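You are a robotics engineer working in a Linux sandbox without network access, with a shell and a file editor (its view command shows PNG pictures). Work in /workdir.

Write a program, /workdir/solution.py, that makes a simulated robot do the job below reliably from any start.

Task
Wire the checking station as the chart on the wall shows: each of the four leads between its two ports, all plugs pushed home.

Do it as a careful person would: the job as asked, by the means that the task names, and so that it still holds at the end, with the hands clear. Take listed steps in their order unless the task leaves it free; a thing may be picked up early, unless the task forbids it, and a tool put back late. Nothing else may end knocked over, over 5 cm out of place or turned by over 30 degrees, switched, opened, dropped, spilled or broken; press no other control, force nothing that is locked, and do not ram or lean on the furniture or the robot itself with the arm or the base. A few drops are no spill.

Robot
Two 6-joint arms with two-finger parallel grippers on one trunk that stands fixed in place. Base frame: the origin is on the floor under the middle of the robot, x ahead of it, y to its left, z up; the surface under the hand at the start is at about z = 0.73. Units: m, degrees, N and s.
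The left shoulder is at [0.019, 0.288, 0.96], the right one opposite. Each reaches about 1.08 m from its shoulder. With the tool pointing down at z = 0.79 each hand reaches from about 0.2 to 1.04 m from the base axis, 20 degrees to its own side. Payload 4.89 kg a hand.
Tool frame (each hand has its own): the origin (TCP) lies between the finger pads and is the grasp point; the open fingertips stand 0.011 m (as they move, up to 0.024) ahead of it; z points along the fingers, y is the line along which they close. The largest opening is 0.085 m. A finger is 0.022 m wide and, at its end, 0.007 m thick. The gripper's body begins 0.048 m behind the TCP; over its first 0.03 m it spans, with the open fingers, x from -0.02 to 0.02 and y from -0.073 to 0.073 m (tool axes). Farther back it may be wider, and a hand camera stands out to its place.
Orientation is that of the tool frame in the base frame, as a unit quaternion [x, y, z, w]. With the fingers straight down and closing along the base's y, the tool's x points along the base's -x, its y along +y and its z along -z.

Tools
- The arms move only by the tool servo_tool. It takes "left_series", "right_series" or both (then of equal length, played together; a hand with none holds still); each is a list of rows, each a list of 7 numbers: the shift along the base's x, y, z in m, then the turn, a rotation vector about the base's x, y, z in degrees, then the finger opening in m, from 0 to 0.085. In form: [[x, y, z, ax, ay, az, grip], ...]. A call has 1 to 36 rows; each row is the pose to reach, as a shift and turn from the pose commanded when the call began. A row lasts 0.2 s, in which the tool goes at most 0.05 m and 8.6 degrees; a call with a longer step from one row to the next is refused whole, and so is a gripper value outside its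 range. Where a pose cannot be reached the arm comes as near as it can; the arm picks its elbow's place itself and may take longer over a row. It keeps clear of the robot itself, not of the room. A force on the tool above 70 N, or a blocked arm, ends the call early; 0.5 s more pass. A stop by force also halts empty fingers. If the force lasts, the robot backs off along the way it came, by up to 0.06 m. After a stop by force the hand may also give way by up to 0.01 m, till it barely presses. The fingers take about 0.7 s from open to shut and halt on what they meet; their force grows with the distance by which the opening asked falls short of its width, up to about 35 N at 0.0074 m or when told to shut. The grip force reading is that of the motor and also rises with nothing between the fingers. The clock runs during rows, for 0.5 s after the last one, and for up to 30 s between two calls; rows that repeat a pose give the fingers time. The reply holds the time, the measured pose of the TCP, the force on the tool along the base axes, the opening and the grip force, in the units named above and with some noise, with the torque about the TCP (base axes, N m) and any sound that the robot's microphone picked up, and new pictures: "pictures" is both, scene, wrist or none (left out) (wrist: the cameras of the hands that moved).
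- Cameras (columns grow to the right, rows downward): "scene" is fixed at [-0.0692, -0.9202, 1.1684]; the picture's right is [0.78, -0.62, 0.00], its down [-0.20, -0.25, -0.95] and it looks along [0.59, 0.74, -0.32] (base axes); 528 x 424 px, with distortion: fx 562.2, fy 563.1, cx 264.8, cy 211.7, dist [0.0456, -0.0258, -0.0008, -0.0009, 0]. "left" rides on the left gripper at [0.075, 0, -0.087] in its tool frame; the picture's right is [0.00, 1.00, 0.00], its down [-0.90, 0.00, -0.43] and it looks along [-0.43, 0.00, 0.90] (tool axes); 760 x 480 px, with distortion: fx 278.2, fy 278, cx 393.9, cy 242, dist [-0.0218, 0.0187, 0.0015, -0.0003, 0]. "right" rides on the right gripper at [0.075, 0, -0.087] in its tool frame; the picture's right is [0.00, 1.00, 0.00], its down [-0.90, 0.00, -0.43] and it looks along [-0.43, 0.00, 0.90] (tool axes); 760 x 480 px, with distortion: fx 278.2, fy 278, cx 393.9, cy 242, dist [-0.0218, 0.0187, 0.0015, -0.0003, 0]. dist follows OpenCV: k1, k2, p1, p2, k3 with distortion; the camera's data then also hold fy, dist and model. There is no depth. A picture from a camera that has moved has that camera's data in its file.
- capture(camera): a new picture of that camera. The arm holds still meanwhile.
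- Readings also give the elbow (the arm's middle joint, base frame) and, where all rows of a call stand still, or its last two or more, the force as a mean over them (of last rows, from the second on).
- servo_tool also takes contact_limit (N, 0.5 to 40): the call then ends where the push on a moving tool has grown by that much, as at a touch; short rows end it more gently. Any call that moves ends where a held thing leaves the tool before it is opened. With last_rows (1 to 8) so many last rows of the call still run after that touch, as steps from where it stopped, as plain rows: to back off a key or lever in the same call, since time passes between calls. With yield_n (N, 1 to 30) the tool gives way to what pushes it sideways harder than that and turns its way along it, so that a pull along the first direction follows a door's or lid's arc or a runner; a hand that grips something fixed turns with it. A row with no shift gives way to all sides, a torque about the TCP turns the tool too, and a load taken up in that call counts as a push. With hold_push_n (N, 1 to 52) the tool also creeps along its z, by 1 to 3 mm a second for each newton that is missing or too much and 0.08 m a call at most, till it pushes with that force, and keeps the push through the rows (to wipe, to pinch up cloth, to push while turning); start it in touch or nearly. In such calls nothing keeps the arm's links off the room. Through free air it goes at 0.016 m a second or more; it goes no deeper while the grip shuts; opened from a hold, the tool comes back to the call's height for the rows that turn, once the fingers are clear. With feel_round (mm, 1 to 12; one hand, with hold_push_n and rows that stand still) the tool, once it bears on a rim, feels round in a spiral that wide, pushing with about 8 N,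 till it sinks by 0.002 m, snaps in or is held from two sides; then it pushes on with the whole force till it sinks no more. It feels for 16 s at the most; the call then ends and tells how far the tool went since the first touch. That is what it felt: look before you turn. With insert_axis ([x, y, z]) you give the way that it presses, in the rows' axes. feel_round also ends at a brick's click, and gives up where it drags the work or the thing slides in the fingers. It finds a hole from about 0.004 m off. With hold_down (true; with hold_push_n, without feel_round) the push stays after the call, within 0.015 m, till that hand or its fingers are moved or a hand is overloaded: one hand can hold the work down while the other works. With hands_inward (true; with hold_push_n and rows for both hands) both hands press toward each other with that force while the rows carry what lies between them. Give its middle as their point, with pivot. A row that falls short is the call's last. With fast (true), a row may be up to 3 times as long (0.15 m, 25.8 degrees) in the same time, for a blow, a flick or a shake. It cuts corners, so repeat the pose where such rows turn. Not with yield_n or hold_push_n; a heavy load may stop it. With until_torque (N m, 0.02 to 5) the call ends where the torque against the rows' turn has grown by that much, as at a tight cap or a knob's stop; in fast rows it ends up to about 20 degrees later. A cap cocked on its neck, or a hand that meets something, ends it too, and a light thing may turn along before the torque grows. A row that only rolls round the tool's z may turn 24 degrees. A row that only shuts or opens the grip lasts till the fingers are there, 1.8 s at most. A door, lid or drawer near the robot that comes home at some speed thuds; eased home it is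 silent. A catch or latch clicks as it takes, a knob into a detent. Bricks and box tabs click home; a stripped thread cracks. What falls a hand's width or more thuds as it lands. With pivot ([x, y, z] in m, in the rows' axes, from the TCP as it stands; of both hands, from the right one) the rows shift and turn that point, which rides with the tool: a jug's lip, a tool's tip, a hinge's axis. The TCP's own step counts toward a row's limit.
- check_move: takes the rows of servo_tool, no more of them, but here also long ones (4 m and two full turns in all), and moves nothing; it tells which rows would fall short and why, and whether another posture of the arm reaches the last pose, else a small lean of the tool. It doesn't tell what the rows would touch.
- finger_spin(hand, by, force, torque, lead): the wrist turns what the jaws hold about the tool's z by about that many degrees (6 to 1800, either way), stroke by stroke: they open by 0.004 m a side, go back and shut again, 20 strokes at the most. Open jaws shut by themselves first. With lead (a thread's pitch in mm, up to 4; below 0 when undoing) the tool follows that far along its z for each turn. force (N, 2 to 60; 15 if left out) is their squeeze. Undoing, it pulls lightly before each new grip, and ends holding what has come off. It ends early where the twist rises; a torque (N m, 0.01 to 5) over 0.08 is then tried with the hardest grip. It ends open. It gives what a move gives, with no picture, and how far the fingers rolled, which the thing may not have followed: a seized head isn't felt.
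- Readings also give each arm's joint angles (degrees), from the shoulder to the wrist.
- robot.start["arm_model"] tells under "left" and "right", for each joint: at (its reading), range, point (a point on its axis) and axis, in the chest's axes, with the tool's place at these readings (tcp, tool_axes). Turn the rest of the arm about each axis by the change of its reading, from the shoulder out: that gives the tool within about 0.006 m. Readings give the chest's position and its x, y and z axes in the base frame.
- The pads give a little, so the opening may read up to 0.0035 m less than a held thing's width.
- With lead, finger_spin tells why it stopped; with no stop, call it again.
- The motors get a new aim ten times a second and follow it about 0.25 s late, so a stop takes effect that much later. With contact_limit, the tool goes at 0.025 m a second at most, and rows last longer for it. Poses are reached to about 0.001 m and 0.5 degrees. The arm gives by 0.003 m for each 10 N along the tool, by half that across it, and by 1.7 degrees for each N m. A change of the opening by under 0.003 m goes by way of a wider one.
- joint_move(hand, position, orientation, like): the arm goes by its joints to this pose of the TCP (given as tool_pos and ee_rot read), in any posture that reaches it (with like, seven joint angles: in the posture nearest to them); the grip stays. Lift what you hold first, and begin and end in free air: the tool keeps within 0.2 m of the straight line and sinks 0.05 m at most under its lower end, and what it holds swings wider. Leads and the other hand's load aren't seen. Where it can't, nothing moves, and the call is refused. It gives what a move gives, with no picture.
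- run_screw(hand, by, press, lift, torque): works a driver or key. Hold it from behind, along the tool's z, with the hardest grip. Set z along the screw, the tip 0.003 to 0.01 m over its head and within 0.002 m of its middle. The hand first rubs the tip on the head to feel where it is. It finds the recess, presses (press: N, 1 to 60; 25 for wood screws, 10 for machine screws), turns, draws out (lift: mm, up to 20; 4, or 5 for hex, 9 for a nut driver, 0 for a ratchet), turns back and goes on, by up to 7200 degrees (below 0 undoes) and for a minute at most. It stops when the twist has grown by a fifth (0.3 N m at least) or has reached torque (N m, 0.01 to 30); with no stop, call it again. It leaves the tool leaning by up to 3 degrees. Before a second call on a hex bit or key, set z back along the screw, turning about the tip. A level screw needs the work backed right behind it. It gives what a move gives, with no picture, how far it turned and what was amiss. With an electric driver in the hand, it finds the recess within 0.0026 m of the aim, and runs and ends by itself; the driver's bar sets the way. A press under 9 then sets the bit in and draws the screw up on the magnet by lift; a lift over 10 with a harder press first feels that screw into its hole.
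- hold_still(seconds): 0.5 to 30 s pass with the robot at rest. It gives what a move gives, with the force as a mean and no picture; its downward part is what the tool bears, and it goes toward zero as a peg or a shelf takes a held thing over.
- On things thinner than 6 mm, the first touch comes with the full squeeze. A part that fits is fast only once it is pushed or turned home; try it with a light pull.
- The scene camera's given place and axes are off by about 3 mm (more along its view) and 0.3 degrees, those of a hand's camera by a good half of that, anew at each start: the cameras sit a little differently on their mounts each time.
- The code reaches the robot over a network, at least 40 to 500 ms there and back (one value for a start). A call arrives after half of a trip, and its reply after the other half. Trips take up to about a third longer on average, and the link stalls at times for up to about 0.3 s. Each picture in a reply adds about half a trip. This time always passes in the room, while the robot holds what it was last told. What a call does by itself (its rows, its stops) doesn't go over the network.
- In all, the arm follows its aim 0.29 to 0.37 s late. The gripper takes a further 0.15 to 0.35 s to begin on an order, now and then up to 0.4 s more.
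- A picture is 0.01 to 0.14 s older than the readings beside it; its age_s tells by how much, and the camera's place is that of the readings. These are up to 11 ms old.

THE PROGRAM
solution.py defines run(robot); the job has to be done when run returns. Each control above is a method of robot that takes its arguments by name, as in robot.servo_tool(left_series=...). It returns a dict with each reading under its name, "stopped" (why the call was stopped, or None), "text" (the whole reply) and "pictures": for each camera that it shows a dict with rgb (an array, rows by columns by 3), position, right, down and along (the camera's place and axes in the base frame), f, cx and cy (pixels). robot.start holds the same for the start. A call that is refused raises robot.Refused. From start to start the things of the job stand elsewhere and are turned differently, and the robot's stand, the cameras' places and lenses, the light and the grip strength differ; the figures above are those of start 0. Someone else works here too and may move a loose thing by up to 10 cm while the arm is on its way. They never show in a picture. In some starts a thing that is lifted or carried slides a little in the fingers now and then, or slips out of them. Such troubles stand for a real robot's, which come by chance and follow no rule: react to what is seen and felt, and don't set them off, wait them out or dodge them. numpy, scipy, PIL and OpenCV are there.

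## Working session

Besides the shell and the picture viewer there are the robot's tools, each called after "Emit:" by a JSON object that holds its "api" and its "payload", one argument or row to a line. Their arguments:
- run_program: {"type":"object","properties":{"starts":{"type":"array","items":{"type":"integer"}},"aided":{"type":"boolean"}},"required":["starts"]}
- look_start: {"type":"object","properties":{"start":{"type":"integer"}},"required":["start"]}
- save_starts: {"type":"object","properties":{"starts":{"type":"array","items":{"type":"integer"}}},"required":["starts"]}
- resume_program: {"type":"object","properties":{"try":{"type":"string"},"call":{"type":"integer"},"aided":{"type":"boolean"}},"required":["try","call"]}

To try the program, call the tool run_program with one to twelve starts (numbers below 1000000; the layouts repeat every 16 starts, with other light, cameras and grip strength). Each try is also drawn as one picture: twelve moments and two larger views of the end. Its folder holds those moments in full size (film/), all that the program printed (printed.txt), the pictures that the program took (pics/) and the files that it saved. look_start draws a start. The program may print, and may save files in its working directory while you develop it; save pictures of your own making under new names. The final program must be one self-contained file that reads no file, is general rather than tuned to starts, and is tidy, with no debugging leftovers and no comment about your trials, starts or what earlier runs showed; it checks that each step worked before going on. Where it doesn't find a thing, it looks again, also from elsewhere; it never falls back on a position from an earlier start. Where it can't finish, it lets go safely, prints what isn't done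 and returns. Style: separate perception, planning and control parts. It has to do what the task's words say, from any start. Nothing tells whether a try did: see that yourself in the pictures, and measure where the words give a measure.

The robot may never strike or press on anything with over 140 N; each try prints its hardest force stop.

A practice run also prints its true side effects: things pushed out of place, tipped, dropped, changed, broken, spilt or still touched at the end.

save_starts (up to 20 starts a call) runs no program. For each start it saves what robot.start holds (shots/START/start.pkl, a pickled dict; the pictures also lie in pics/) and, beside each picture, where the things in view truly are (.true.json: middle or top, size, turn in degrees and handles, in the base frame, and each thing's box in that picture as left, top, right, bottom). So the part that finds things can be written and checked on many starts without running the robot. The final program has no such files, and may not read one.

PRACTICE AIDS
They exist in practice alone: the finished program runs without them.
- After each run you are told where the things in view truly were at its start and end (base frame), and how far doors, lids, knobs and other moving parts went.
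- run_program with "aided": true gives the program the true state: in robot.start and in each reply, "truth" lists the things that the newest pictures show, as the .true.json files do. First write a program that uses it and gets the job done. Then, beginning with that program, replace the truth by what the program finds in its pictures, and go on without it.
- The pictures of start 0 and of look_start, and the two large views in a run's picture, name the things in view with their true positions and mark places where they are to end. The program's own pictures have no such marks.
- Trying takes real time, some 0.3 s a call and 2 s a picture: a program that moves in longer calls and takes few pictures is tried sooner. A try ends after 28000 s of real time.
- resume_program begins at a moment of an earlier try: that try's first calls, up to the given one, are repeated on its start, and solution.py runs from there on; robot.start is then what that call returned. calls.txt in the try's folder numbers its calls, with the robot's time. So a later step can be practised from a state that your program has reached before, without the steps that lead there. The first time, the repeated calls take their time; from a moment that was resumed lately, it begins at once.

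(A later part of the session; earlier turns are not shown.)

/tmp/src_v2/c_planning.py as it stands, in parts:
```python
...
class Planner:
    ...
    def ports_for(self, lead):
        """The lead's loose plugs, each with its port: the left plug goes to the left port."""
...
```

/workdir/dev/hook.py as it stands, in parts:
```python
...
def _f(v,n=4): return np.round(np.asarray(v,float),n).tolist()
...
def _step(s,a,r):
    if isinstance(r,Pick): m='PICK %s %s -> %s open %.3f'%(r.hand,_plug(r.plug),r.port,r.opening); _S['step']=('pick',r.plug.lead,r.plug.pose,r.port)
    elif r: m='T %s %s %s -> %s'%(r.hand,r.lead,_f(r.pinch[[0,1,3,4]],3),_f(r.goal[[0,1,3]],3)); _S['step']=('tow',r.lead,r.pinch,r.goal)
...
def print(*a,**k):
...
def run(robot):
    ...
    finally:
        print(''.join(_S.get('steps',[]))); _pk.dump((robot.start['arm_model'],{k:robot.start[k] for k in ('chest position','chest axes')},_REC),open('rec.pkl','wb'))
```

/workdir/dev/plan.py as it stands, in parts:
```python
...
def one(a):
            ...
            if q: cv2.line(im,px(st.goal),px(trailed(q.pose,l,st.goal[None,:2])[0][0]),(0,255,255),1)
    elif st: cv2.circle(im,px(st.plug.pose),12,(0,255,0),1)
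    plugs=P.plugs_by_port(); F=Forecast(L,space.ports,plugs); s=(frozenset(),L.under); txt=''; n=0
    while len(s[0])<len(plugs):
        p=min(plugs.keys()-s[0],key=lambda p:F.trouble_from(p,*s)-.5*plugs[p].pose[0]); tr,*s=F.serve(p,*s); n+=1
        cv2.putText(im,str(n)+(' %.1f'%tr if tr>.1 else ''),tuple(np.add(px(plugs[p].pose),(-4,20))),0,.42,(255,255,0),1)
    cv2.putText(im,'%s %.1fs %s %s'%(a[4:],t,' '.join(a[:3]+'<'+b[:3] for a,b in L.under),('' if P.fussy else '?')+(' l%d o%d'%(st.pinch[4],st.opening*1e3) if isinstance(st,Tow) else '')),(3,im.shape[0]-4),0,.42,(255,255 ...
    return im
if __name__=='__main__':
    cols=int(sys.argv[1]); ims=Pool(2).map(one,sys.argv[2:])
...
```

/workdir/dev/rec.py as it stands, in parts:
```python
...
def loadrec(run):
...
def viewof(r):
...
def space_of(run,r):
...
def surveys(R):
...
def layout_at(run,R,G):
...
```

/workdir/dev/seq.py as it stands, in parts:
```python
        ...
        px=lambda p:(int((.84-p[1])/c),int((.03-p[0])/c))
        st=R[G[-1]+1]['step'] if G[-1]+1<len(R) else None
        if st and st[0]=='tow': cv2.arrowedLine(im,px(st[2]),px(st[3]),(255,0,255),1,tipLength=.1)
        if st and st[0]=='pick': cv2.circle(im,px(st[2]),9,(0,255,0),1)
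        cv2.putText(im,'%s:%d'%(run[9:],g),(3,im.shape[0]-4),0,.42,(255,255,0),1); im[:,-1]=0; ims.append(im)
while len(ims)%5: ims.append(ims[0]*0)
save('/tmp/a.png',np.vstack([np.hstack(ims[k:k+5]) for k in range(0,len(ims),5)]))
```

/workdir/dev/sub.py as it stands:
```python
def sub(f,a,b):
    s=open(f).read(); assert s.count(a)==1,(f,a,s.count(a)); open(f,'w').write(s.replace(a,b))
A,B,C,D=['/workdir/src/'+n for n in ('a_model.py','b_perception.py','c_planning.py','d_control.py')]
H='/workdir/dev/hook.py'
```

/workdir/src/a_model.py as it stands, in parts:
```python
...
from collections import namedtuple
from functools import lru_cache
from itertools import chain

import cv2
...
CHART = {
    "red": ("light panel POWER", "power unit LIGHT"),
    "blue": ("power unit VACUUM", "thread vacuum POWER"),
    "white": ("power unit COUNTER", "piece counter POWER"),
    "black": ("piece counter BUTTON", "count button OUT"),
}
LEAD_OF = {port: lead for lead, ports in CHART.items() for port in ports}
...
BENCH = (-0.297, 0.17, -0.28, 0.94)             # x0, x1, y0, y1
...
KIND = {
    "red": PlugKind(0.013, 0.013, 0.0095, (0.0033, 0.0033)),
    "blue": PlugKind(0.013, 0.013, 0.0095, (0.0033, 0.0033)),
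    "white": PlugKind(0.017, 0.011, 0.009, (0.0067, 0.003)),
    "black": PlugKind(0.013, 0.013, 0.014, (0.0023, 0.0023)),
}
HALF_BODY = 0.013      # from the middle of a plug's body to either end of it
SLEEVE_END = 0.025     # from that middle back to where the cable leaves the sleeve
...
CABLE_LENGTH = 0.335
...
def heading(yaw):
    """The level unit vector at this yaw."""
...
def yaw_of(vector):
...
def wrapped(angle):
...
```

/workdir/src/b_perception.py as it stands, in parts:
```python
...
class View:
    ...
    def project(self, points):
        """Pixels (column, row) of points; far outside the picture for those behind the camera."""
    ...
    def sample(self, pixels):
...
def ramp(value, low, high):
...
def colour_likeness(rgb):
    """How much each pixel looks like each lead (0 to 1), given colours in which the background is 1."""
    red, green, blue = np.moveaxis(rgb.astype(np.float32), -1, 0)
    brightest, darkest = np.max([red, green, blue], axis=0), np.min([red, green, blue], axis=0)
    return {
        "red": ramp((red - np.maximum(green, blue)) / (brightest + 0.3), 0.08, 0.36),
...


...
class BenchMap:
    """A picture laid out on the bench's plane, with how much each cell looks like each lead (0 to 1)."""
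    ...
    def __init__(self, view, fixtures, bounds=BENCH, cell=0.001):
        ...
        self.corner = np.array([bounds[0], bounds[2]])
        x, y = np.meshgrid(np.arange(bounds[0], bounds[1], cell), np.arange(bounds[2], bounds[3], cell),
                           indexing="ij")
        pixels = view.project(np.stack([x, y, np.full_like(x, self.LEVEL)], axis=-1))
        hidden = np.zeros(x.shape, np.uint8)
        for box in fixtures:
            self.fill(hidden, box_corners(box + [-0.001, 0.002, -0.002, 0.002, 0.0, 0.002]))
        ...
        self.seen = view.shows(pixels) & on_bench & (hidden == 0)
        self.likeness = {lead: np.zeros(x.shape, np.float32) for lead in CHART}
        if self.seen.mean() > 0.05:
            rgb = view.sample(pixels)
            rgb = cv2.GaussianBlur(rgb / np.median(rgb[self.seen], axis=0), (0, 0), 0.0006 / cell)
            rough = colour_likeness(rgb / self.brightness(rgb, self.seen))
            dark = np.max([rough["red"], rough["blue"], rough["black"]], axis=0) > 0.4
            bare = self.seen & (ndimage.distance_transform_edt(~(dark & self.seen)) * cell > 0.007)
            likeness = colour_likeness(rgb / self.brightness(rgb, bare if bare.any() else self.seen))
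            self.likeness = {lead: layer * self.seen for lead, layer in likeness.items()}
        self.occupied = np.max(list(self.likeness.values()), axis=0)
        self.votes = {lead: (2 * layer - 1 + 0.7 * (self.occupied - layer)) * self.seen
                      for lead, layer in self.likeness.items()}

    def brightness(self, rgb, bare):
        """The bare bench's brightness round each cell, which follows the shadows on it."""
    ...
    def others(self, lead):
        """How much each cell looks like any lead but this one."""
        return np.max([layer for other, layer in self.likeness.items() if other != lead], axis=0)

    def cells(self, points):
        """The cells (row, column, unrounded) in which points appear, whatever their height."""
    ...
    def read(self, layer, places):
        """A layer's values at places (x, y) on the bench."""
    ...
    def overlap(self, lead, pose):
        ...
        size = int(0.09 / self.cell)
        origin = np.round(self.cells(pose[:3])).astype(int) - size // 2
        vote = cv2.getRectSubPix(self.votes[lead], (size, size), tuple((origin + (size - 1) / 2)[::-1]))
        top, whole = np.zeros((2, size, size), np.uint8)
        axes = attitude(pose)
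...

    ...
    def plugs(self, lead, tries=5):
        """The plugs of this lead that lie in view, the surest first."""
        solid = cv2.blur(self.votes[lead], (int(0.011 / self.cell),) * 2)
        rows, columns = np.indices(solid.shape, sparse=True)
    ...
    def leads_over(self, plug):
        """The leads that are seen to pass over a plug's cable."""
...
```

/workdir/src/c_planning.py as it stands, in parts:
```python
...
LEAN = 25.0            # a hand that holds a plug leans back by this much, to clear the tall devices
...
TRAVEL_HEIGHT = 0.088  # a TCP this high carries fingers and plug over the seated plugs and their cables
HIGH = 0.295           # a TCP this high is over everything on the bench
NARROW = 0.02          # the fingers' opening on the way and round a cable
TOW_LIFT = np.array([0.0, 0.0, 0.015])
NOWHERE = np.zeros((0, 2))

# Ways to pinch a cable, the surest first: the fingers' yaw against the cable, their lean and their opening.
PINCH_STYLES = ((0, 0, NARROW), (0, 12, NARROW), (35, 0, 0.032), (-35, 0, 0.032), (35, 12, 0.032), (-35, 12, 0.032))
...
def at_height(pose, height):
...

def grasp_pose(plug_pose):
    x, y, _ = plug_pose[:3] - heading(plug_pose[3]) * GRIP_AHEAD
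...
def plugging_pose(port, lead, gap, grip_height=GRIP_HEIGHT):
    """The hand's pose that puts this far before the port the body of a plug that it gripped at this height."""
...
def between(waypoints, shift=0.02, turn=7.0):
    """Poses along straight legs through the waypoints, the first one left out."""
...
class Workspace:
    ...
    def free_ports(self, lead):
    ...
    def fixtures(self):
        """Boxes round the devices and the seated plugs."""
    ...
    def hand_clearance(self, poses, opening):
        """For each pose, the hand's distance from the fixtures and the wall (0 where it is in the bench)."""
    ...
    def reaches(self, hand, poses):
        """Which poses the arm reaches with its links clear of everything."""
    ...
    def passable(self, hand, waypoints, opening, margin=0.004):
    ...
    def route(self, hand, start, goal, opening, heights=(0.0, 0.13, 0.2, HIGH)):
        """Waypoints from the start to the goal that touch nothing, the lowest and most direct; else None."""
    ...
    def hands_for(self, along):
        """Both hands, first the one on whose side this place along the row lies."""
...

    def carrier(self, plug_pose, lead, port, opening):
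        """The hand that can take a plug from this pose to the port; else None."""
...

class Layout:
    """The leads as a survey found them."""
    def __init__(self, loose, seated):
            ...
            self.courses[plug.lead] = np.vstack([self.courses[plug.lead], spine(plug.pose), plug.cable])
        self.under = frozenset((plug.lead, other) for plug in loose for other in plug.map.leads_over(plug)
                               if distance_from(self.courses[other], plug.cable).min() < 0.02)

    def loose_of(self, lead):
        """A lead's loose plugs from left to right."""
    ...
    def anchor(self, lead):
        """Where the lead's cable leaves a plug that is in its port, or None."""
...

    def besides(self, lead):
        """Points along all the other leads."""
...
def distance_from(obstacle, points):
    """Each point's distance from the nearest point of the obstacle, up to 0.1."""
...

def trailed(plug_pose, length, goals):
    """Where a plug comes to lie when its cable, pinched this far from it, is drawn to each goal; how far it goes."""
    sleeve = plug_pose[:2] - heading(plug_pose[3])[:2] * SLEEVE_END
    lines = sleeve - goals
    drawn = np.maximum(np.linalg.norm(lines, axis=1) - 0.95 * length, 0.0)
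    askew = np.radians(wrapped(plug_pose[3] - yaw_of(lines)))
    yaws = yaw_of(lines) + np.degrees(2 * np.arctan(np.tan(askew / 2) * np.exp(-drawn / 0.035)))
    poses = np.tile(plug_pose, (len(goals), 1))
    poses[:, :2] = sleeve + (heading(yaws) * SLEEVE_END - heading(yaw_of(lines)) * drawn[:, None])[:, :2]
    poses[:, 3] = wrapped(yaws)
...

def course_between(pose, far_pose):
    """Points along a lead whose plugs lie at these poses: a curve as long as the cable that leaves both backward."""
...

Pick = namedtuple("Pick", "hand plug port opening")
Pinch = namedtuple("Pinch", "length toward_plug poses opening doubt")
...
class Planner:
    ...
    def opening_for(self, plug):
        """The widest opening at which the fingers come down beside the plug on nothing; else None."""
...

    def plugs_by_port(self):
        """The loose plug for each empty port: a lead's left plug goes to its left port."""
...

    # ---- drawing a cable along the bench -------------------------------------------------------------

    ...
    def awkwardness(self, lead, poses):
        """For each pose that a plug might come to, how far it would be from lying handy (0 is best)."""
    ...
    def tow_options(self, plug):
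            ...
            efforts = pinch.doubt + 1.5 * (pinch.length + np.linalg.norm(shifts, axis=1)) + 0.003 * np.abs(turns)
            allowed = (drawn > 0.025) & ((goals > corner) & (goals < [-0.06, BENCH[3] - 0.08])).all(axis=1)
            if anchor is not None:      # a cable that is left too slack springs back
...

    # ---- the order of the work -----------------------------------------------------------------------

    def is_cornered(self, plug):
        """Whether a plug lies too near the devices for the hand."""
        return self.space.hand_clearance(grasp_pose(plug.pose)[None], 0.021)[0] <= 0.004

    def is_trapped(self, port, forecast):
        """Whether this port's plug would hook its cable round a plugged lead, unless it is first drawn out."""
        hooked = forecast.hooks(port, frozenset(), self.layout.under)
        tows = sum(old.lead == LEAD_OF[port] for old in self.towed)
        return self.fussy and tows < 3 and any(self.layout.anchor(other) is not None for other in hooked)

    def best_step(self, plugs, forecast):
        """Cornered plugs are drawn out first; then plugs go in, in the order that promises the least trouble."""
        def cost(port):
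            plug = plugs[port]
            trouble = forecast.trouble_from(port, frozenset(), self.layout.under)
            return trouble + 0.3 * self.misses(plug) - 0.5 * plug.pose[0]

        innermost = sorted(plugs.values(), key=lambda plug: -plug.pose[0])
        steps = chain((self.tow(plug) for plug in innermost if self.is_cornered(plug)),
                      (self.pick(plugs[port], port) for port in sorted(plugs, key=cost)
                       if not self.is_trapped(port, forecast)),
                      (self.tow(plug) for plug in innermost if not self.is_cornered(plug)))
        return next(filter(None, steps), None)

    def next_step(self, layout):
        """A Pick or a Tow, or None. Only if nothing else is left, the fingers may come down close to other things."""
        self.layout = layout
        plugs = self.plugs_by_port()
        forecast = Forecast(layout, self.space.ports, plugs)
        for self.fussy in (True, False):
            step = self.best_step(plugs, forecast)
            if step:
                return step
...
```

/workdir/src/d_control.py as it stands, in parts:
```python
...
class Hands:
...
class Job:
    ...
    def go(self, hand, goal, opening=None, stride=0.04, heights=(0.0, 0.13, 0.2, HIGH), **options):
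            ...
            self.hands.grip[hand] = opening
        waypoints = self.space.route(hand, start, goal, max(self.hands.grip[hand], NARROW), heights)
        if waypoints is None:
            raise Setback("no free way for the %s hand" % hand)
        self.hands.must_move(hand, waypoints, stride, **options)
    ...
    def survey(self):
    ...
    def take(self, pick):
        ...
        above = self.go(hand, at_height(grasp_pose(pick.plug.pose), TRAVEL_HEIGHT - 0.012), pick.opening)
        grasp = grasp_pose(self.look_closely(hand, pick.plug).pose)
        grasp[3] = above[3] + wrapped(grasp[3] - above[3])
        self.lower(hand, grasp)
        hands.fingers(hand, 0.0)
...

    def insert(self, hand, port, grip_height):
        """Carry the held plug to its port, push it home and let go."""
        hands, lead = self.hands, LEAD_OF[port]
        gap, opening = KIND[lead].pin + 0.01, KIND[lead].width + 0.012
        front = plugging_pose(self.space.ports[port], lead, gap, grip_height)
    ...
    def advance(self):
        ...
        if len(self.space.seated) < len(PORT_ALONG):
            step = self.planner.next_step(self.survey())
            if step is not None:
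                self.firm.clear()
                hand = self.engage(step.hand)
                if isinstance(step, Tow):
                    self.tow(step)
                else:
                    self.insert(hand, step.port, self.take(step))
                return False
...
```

View /tmp/a.png

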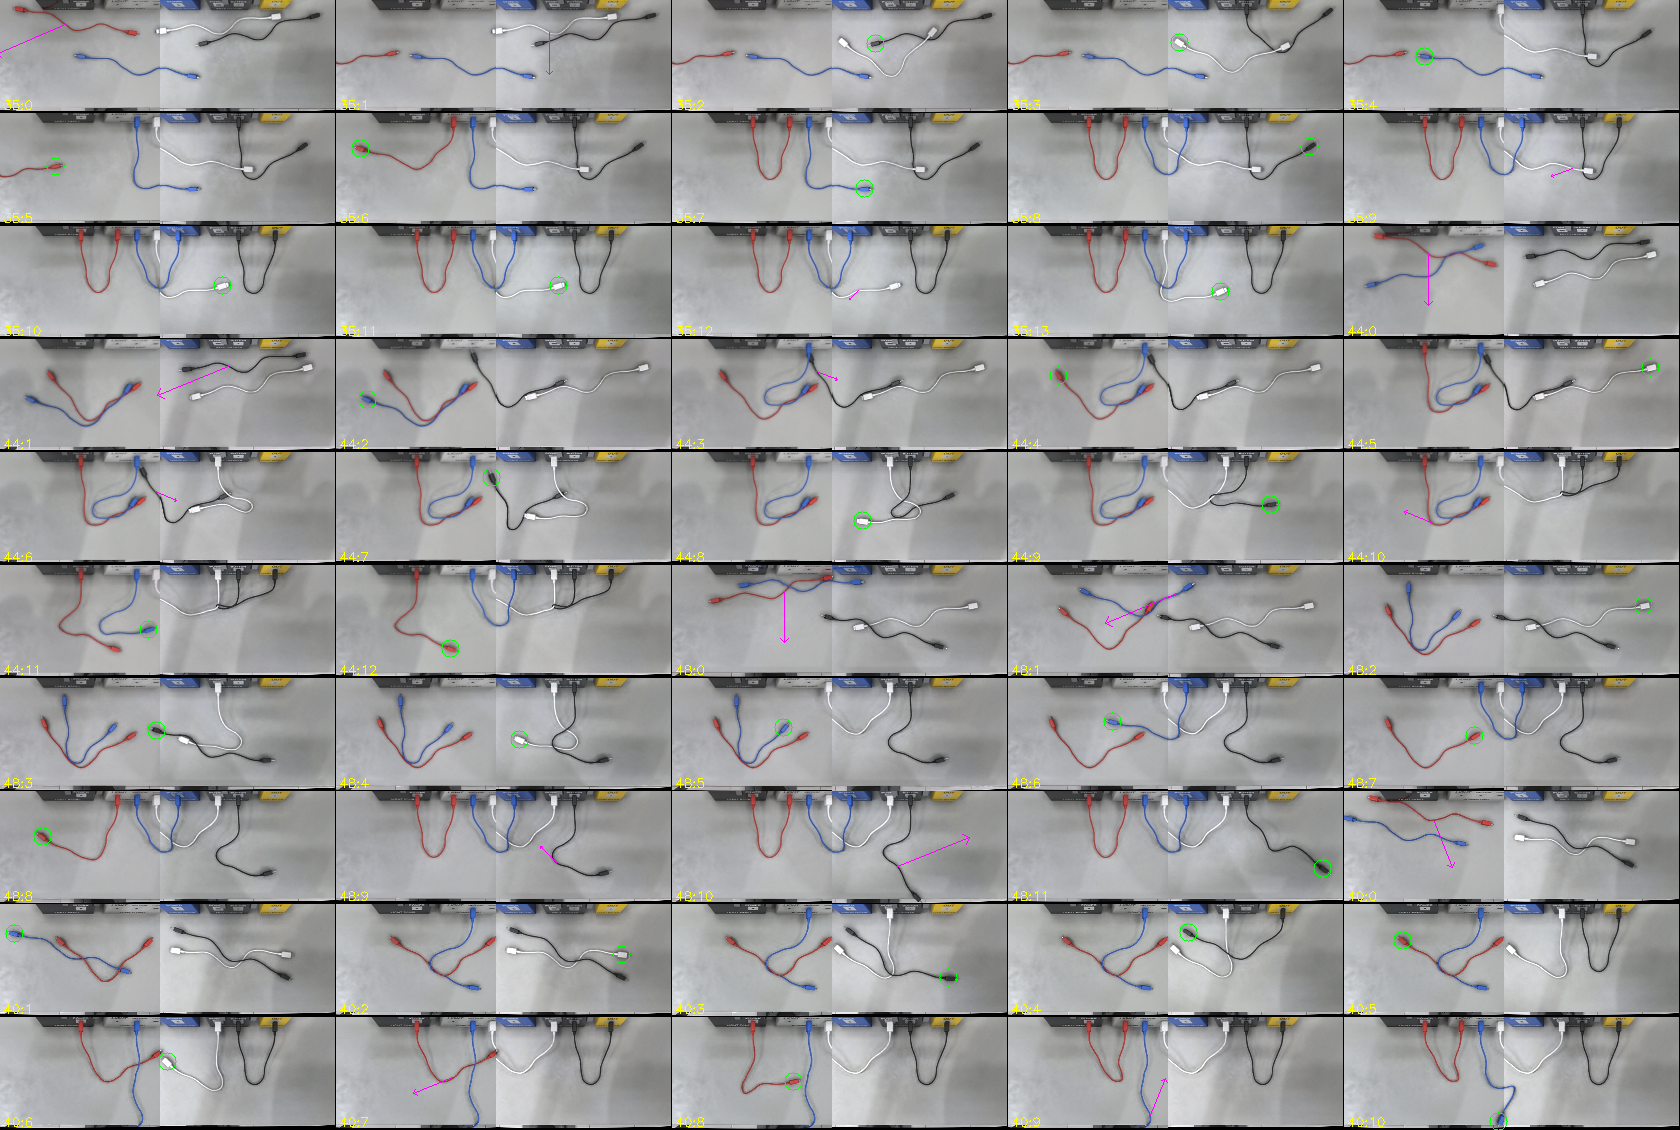

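```bash
cd /workdir; export OMP_NUM_THREADS=1; rm -rf /tmp/src_v3; cp -r src /tmp/src_v3; cat > /tmp/e.py <<'E'
exec(open('/workdir/dev/sub.py').read())
s=open(C).read()
# carrier with a via
a=s.index('    def carrier(self'); b=s.index('class Layout:')
s=s[:a]+'''    def carrier(self, plug_pose, via, port, opening):
        """The hand that can take a plug from this pose to the port, by way of a pose if one is given; else None."""
        grasp, lead, place = grasp_pose(plug_pose), LEAD_OF[port], self.ports[port]
        way = [grasp, at_height(grasp, TRAVEL_HEIGHT)] + ([] if via is None else [turned_near(via, grasp)])
        front, home = plugging_pose(place, lead, KIND[lead].pin + 0.012), plugging_pose(place, lead, 0.0)
        for hand in self.hands_for((way[-1][1] + place[1]) / 2):
            for turn in (0.0, -360.0 * np.sign(grasp[3])):
                there = np.array(way) + [0, 0, 0, turn, 0, 0]
                if (self.reaches(hand, np.vstack([there, front, home])).all() and self.passable(hand, there, opening)
                        and self.route(hand, there[-1], at_height(front, TRAVEL_HEIGHT), opening, (0.0, 0.13))):
                    return hand
        return None


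'''+s[b:]
s=s.replace('''def grasp_pose(''','''def turned_near(pose, other):
    """The pose with whole turns added to its yaw so that it is nearest to the other's."""
    return np.array([*pose[:3], other[3] + wrapped(pose[3] - other[3]), *pose[4:]])


def grasp_pose(''',1)
a=s.index('def course_between('); b=s.index('Pick = namedtuple(')
s=s[:a]+'''def loop_between(left, right):
    """Points all over the place that a lead takes up once it is plugged in at these places along the row."""
    depth = HALF_BODY + SLEEVE_END + 0.87 * np.sqrt(CABLE_LENGTH ** 2 - (left - right) ** 2) / 2
    out, across = np.mgrid[0:1:30j, -1:1:31j]
    points = np.stack([-out * depth, (left + right + across * (left - right)) / 2], axis=-1)
    return points[out ** 3 + across ** 2 <= 1]


'''+s[b:]
s=s.replace('Pick = namedtuple("Pick", "hand plug port opening")','Pick = namedtuple("Pick", "hand plug via port opening cost")')
s=s.replace('''def trailed(plug_pose, length, goals):
    """Where a plug comes to lie when its cable, pinched this far from it, is drawn to each goal; how far it goes."""
    sleeve = plug_pose[:2] - heading(plug_pose[3])[:2] * SLEEVE_END
    lines = sleeve - goals
    drawn = np.maximum(np.linalg.norm(lines, axis=1) - 0.95 * length, 0.0)
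    askew = np.radians(wrapped(plug_pose[3] - yaw_of(lines)))
    yaws = yaw_of(lines) + np.degrees(2 * np.arctan(np.tan(askew / 2) * np.exp(-drawn / 0.035)))
    poses = np.tile(plug_pose, (len(goals), 1))
''','''def trailed(plug_pose, length, goals):
    """Where a plug comes to lie when its cable, held this far from it, is drawn to each goal; how far it goes."""
    poses = np.broadcast_to(plug_pose, (len(goals), 6)).copy()
    sleeve = poses[:, :2] - heading(poses[:, 3])[:, :2] * SLEEVE_END
    lines = sleeve - goals
    drawn = np.maximum(np.linalg.norm(lines, axis=1) - 0.95 * length, 0.0)
    askew = np.radians(wrapped(poses[:, 3] - yaw_of(lines)))
    yaws = yaw_of(lines) + np.degrees(2 * np.arctan(np.tan(askew / 2) * np.exp(-drawn / 0.035)))
''')
a=s.index('    def plugs_by_port(self):'); b=s.index('    # ---- drawing a cable along')
s=s[:a]+'''    def ports_for(self, lead):
        """The lead's loose plugs, each with its port: the left plug goes to the left port."""
        plugs, ports = self.layout.loose_of(lead), self.space.free_ports(lead)
        if len(plugs) < len(ports) and plugs[0].pose[1] < plugs[0].cable[-1][1]:
            ports = ports[1:]
        return list(zip(plugs, ports))

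    def hooks(self, lead, start, goal):
        """Whether the lead would be carried over one that it passes under, which hooks the two together."""
        way = np.linspace(start[:2], goal[:2], 60)
        return any(distance_from(self.layout.courses[other], way).min() < 0.006 for other in self.layout.over(lead))

    def carries(self, plug, port):
        """Ways to carry a plug to its port, each as its cost and a pose on the way (or None), the best first.

        A lead follows a pull, but a push curls it or shoves it about. The first plug may be drawn on past its
        port, so that the second one trails out from under other leads to where it lies handy.
        """
        lead, partner, front = plug.lead, self.layout.partner(plug), self.space.ports[port][:2] - [0.045, 0.0]
        if partner is None:
            return [(HOOKED * self.hooks(lead, plug.pose, front), None)]
        spots = np.mgrid[-0.25:-0.09:0.03, BENCH[2]:BENCH[3]:0.03].reshape(2, -1).T
        poses, drawn = trailed(partner.pose, CABLE_LENGTH + 0.02, spots)
        yaws = yaw_of(spots - poses[:, :2])
        useful = (drawn > 0.02) & (drawn < 0.35) & (np.abs(wrapped(yaws - plug.pose[3])) < 75)
        vias = [None] + [np.array([*spot, TRAVEL_HEIGHT, yaw, LEAN, 0.0]) for spot, yaw in zip(spots[useful], yaws[useful])]
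        spots, poses = np.vstack([plug.pose[:2], spots[useful]]), np.vstack([partner.pose, poses[useful]])
        pushed = np.linalg.norm(poses[:, :2] - spots, axis=1) - np.linalg.norm(poses[:, :2] - front, axis=1)
        poses = trailed(poses, CABLE_LENGTH - 0.075, np.tile(front - [0.065, 0.0], (len(poses), 1)))[0]
        courses = np.linspace(spots, poses[:, :2], 60, axis=1)
        costs = (self.awkwardness(lead, poses) + 0.5 * np.maximum(pushed, 0.0) + 8.0 * np.maximum(pushed - 0.13, 0.0)
                 + 0.7 * (np.linalg.norm(spots - plug.pose[:2], axis=1) + np.linalg.norm(spots - front, axis=1)))
        for other in self.layout.over(lead):
            still_under = distance_from(self.layout.courses[other], courses).min(axis=1) < 0.015
            still_under[0] = True
            costs += [HOOKED * (self.hooks(lead, plug.pose, spot) or (still and self.hooks(lead, spot, front)))
                      + 0.3 * still for spot, still in zip(spots, still_under)]
        return [(costs[k], vias[k]) for k in np.argsort(costs)[:25]]

    def pick(self, plug, port):
        """The best way to take this plug to its port; else None."""
        misses = sum(np.linalg.norm(old[:2] - plug.pose[:2]) < 0.012 for old in self.missed)
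        on_bench = plug.quality > 0 and plug.pose[0] > BENCH[0]
        opening = on_bench and (misses < 2 or not self.fussy) and self.opening_for(plug)
        if opening and self.space.carrier(plug.pose, None, port, opening):
            carries = self.carries(plug, port)
            for cost, via in carries:
                hand = self.space.carrier(plug.pose, via, port, opening)
                if hand:
                    return Pick(hand, plug, via, port, opening, cost + 0.3 * misses)
            return Pick(self.space.carrier(plug.pose, None, port, opening), plug, None, port, opening, HOOKED)
        return None

'''+s[b:]
s=s.replace('''    def besides(self, lead):''','''    def over(self, lead):
        """The leads that pass over this one."""
        return [upper for lower, upper in self.crossings if lower == lead]

    def besides(self, lead):''')
s=s.replace('''        self.under = frozenset((plug.lead, other) for plug in loose for other in plug.map.leads_over(plug)
                               if distance_from(self.courses[other], plug.cable).min() < 0.02)
''','''        self.crossings = {(plug.lead, other) for plug in loose for other in plug.map.leads_over(plug)
                          if distance_from(self.courses[other], plug.cable).min() < 0.02}
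''')
s=s.replace('NOWHERE = np.zeros((0, 2))\n','NOWHERE = np.zeros((0, 2))\nHOOKED = 3.0           # the cost of a move that hooks two leads together\n')
s=s.replace('''            allowed = (drawn > 0.025)''','''            efforts += np.abs(goals[:, 1] - middle) - abs(pinch.poses[0, 1] - middle) * 0.5 * 2 if False else 0.0
            allowed = (drawn > 0.025)''') if False else s
s=s.replace('''            allowed = (drawn > 0.025)''','''            for end in filter(None, (plug, partner)):      # an end that the cable is pushed at goes astray
                nearer = np.linalg.norm(pinch.poses[0, :2] - end.pose[:2]) - np.linalg.norm(goals - end.pose[:2], axis=1)
                efforts += 6.0 * np.maximum(nearer - 0.01, 0.0)
            allowed = (drawn > 0.025)''')
a=s.index('    # ---- the order of the work')
s=s[:a]+'''    # ---- the order of the work -----------------------------------------------------------------------

    def bother(self, lead):
        """Least for a lead that is begun, then for one that lies on top, near the devices, and will cover no plug."""
        layout = self.layout
        if layout.anchor(lead) is not None:
            return -1.0
        loop = loop_between(*(self.space.ports[port][1] for port in CHART[lead]))
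        covered = sum(1.0 - ramp(distance_from(loop, plug.pose[:2]), 0.01, 0.04)
                      for plug in layout.loose if plug.lead != lead)
        beneath = sum(len(layout.loose_of(other)) > 0 for other in layout.over(lead))
        return 0.3 * covered + beneath - 3.0 * layout.courses[lead][:, 0].mean()

    def work_on(self, lead):
        """A Pick of one of the lead's plugs or, if that promises trouble, a Tow of the one that lies worse."""
        pairs = self.ports_for(lead)
        picks = [self.pick(plug, port) for plug, port in pairs]
        best = min(filter(None, picks), key=lambda pick: pick.cost, default=None)
        tows = sum(old.lead == lead for old in self.towed)
        if best and (best.cost < 1.0 + 0.7 * tows or not self.fussy):
            return best
        worst = sorted(zip(pairs, picks), key=lambda both: (both[1] is not None, -both[0][0].pose[0]))
        return next(filter(None, (self.tow(plug) for (plug, _), _ in worst)), None)

    def next_step(self, layout):
        """A Pick or a Tow, or None. Only if nothing else is left, the fingers may come down close to other things."""
        self.layout = layout
        leads = sorted((lead for lead in CHART if layout.loose_of(lead)), key=self.bother)
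        for self.fussy in (True, False):
            step = next(filter(None, map(self.work_on, leads)), None)
            if step:
                return step
        return None
'''
open(C,'w').write(s)
sub(A,'from itertools import chain\n','')
sub(D,'''    def insert(self, hand, port, grip_height):
        """Carry the held plug to its port, push it home and let go."""
        hands, lead = self.hands, LEAD_OF[port]
''','''    def insert(self, pick, grip_height):
        """Carry the held plug to its port, push it home and let go."""
        hands, hand, port, lead = self.hands, pick.hand, pick.port, pick.plug.lead
        if pick.via is not None:
            hands.must_move(hand, [turned_near(pick.via, hands.pose(hand))], 0.015, contact_limit=self.TUG)
''')
sub(D,'self.insert(hand, step.port, self.take(step))','self.insert(step, self.take(step))')
sub(D,'''                hand = self.engage(step.hand)
''','''                self.engage(step.hand)
''')
sub(D,'''        grasp = grasp_pose(self.look_closely(hand, pick.plug).pose)
        grasp[3] = above[3] + wrapped(grasp[3] - above[3])
''','''        grasp = turned_near(grasp_pose(self.look_closely(hand, pick.plug).pose), above)
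''')
sub(D,'''        waypoints = self.space.route(hand, start, goal, max(self.hands.grip[hand], NARROW), heights)
        if waypoints is None:
''','''        width = max(self.hands.grip[hand], NARROW)
        waypoints = self.space.route(hand, start, goal, width, heights)
        if waypoints is None and HIGH in heights and start[2] < HIGH - 0.01:
            way_out = [start, np.array([min(start[0], -0.06), *start[1:]])]
            way_out.append(at_height(way_out[-1], HIGH))
            if self.space.hand_clearance(between(way_out), width).min() > 0.002:
                self.hands.move(hand, way_out[1:], 0.02, contact_limit=15)
                waypoints = self.space.route(hand, self.hands.pose(hand), goal, width, heights)
        if waypoints is None:
''')
sub(D,'''            step = self.planner.next_step(self.survey())
''','''            self.planner.layout = None
            step = self.planner.next_step(self.survey())
''')
# memory
sub(B,'''        x, y = np.meshgrid(np.arange(bounds[0], bounds[1], cell), np.arange(bounds[2], bounds[3], cell),
                           indexing="ij")
        pixels = view.project(np.stack([x, y, np.full_like(x, self.LEVEL)], axis=-1))
        hidden = np.zeros(x.shape, np.uint8)
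''','''        x, y = np.ogrid[bounds[0]:bounds[1]:cell, bounds[2]:bounds[3]:cell]
        pixels = np.vstack([view.project(np.stack(np.broadcast_arrays(strip, y, self.LEVEL), axis=-1))
                            for strip in np.array_split(x, 16)], dtype=np.float32)
        hidden = np.zeros(pixels.shape[:2], np.uint8)
''')
sub(B,'''        self.likeness = {lead: np.zeros(x.shape, np.float32) for lead in CHART}
        if self.seen.mean() > 0.05:
            rgb = view.sample(pixels)
            rgb = cv2.GaussianBlur(rgb / np.median(rgb[self.seen], axis=0), (0, 0), 0.0006 / cell)
            rough = colour_likeness(rgb / self.brightness(rgb, self.seen))
            dark = np.max([rough["red"], rough["blue"], rough["black"]], axis=0) > 0.4
            bare = self.seen & (ndimage.distance_transform_edt(~(dark & self.seen)) * cell > 0.007)
            likeness = colour_likeness(rgb / self.brightness(rgb, bare if bare.any() else self.seen))
            self.likeness = {lead: layer * self.seen for lead, layer in likeness.items()}
        self.occupied = np.max(list(self.likeness.values()), axis=0)
        self.votes = {lead: (2 * layer - 1 + 0.7 * (self.occupied - layer)) * self.seen
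                      for lead, layer in self.likeness.items()}
''','''        rgb = self.evened(view.sample(pixels)) if self.seen.mean() > 0.05 else np.ones((*hidden.shape, 3))
        self.likeness = {lead: layer * self.seen for lead, layer in colour_likeness(rgb).items()}
        self.occupied = reduce(np.maximum, self.likeness.values())

    def evened(self, rgb):
        """The colours in proportion to those of the bare bench."""
        rgb = cv2.GaussianBlur(rgb / np.median(rgb[self.seen], axis=0), (0, 0), 0.0006 / self.cell)
        dark = reduce(np.logical_or, (layer > 0.4 for lead, layer in colour_likeness(
            rgb / self.brightness(rgb, self.seen)).items() if lead != "white"))
        room = cv2.distanceTransform((~(dark & self.seen)).astype(np.uint8), cv2.DIST_L2, cv2.DIST_MASK_PRECISE)
        bare = self.seen & (room * self.cell > 0.007)
        return rgb / self.brightness(rgb, bare if bare.any() else self.seen)

    def votes(self, lead, part=np.s_[:]):
        """How much each cell speaks for a plug of this lead, from -1 to 1; other leads may hide it."""
        layer = self.likeness[lead][part]
        return (2 * layer - 1 + 0.7 * (self.occupied[part] - layer)) * self.seen[part]
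''')
sub(B,'''        origin = np.round(self.cells(pose[:3])).astype(int) - size // 2
        vote = cv2.getRectSubPix(self.votes[lead], (size, size), tuple((origin + (size - 1) / 2)[::-1]))
''','''        origin = np.clip(np.round(self.cells(pose[:3])).astype(int) - size // 2, 0, np.array(self.seen.shape) - size)
        vote = self.votes(lead, np.s_[origin[0]:origin[0] + size, origin[1]:origin[1] + size])
''')
sub(B,'cv2.blur(self.votes[lead],','cv2.blur(self.votes(lead),')
sub(B,'''    red, green, blue = np.moveaxis(rgb.astype(np.float32), -1, 0)
    brightest, darkest = np.max([red, green, blue], axis=0), np.min([red, green, blue], axis=0)
''','''    red, green, blue = np.moveaxis(np.asarray(rgb, np.float32), -1, 0)
    brightest, darkest = reduce(np.maximum, (red, green, blue)), reduce(np.minimum, (red, green, blue))
''')
sub(B,'''        return np.max([layer for other, layer in self.likeness.items() if other != lead], axis=0)''','''        return reduce(np.maximum, (layer for other, layer in self.likeness.items() if other != lead))''')
sub(A,'from functools import lru_cache\n','from functools import lru_cache, reduce\n')
sub(H,"_S['step']=('pick',r.plug.lead,r.plug.pose,r.port)","_S['step']=('pick',r.plug.lead,r.plug.pose,r.port,r.via); m=('V' if r.via is not None else 'P')+m[1:]+' cost %.2f %s'%(r.cost,'' if r.via is None else _f(r.via[[0,1,3]],2))")
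sub(H,"        print(''.join(_S.get('steps',[])));","        import resource; print(''.join(_S.get('steps',[])),'%dMB'%(resource.getrusage(0).ru_maxrss//1024));")
sub('/workdir/dev/collect.py',"st=R[G[-1]+1]['step']","st=R[G[-1]+1]['step']")
sub('/workdir/dev/seq.py',"(0,255,0),1)\n","(0,255,0),1)\n        if st and st[0]=='pick' and len(st)>4 and st[4] is not None: cv2.arrowedLine(im,px(st[2]),px(st[4]),(0,255,0),1,tipLength=.1)\n")
s=open('/workdir/dev/plan.py').read()
a=s.index('    elif st:'); b=s.index('    return im')
s=s[:a]+'''    elif st:
        cv2.circle(im,px(st.plug.pose),12,(0,255,0),1); pa=L.partner(st.plug)
        if st.via is not None: cv2.arrowedLine(im,px(st.plug.pose),px(st.via),(0,255,0),1,tipLength=.1)
        if pa:
            q=pa.pose if st.via is None else trailed(pa.pose,CABLE_LENGTH+.02,st.via[None,:2])[0][0]
            q=trailed(q,CABLE_LENGTH-.075,space.ports[st.port][None,:2]-[.11,0])[0][0]; cv2.line(im,px(q),px(q[:3]-.04*heading(q[3])),(0,255,255),2)
    cv2.putText(im,'%s %.1fs %s %s %s'%(a[9:],t,' '.join(a[:3]+'<'+b[:3] for a,b in L.crossings),' '.join('%s%.1f'%(l[:3],P.bother(l)) for l in CHART if L.loose_of(l)),('' if P.fussy else '?')+(' l%d o%d'%(st.pinch[4],st.opening*1e3) if isinstance(st,Tow) else 'c%.2f'%st.cost if st else '')),(3,im.shape[0]-4),0,.42,(255,255,0),1)
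'''+s[b:]
open('/workdir/dev/plan.py','w').write(s)
E
python /tmp/e.py; python - <<'E'
exec(open('/workdir/dev/rec.py').read())
import tracemalloc as tm
run='013_start43'; R=loadrec(run); G=surveys(R)[0]; S=space_of(run,R[G[0]]); v=viewof(R[G[0]])
tm.start(); b=BenchMap(v,S.fixtures()); print(np.array(tm.get_traced_memory())>>20); tm.stop(); t=time.time(); space,L=layout_at(run,R,G); print(time.time()-t,[(p.lead,np.round(p.pose[[0,1,3]],3).tolist(),round(float(p.quality),2)) for p in L.loose])
E
grep -m1 '^survey' runs/013_start43/log.txt
python dev/plan.py 3 011_start16:0 011_start1:0 012_start18:0 012_start19:0 012_start20:0 011_start5:0 009_start6:0 011_start7:0 011_start8:0 011_start9:0 011_start10:0 011_start11:0 011_start12:0 011_start13:0 011_start14:0 011_start15:0 012_start29:4 012_start29:8 013_start45:1 013_start44:2 013_start40:1 && echo ok
```

```text
[11 36]
4.088305950164795 [('blue', [-0.03, 0.725, 89.5], 0.77), ('blue', [-0.032, 0.373, 270.5], 0.84), ('white', [-0.129, -0.082, 270.5], 0.76), ('white', [-0.117, 0.269, 87.0], 0.7), ('red', [-0.035, 0.469, 257.5], 0.82), ('black', [-0.046, -0.093, 268.5], 0.69), ('black', [-0.035, 0.257, 87.0], 0.61), ('red', [0.043, 0.812, 75.5], 0.8)]
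survey (6.4s) blue(-0.030,0.725,90 q0.77 n84) blue(-0.032,0.373,270 q0.84 n84) white(-0.129,-0.082,270 q0.76 n84) white(-0.117,0.269,87 q0.70 n84) red(-0.035,0.469,258 q0.82 n37) black(-0.046,-0.093,268 q0.69 n84) black(-0.035,0.257,87 q0.61 n84) red(0.043,0.812,76 q0.80 n36)
ok
```

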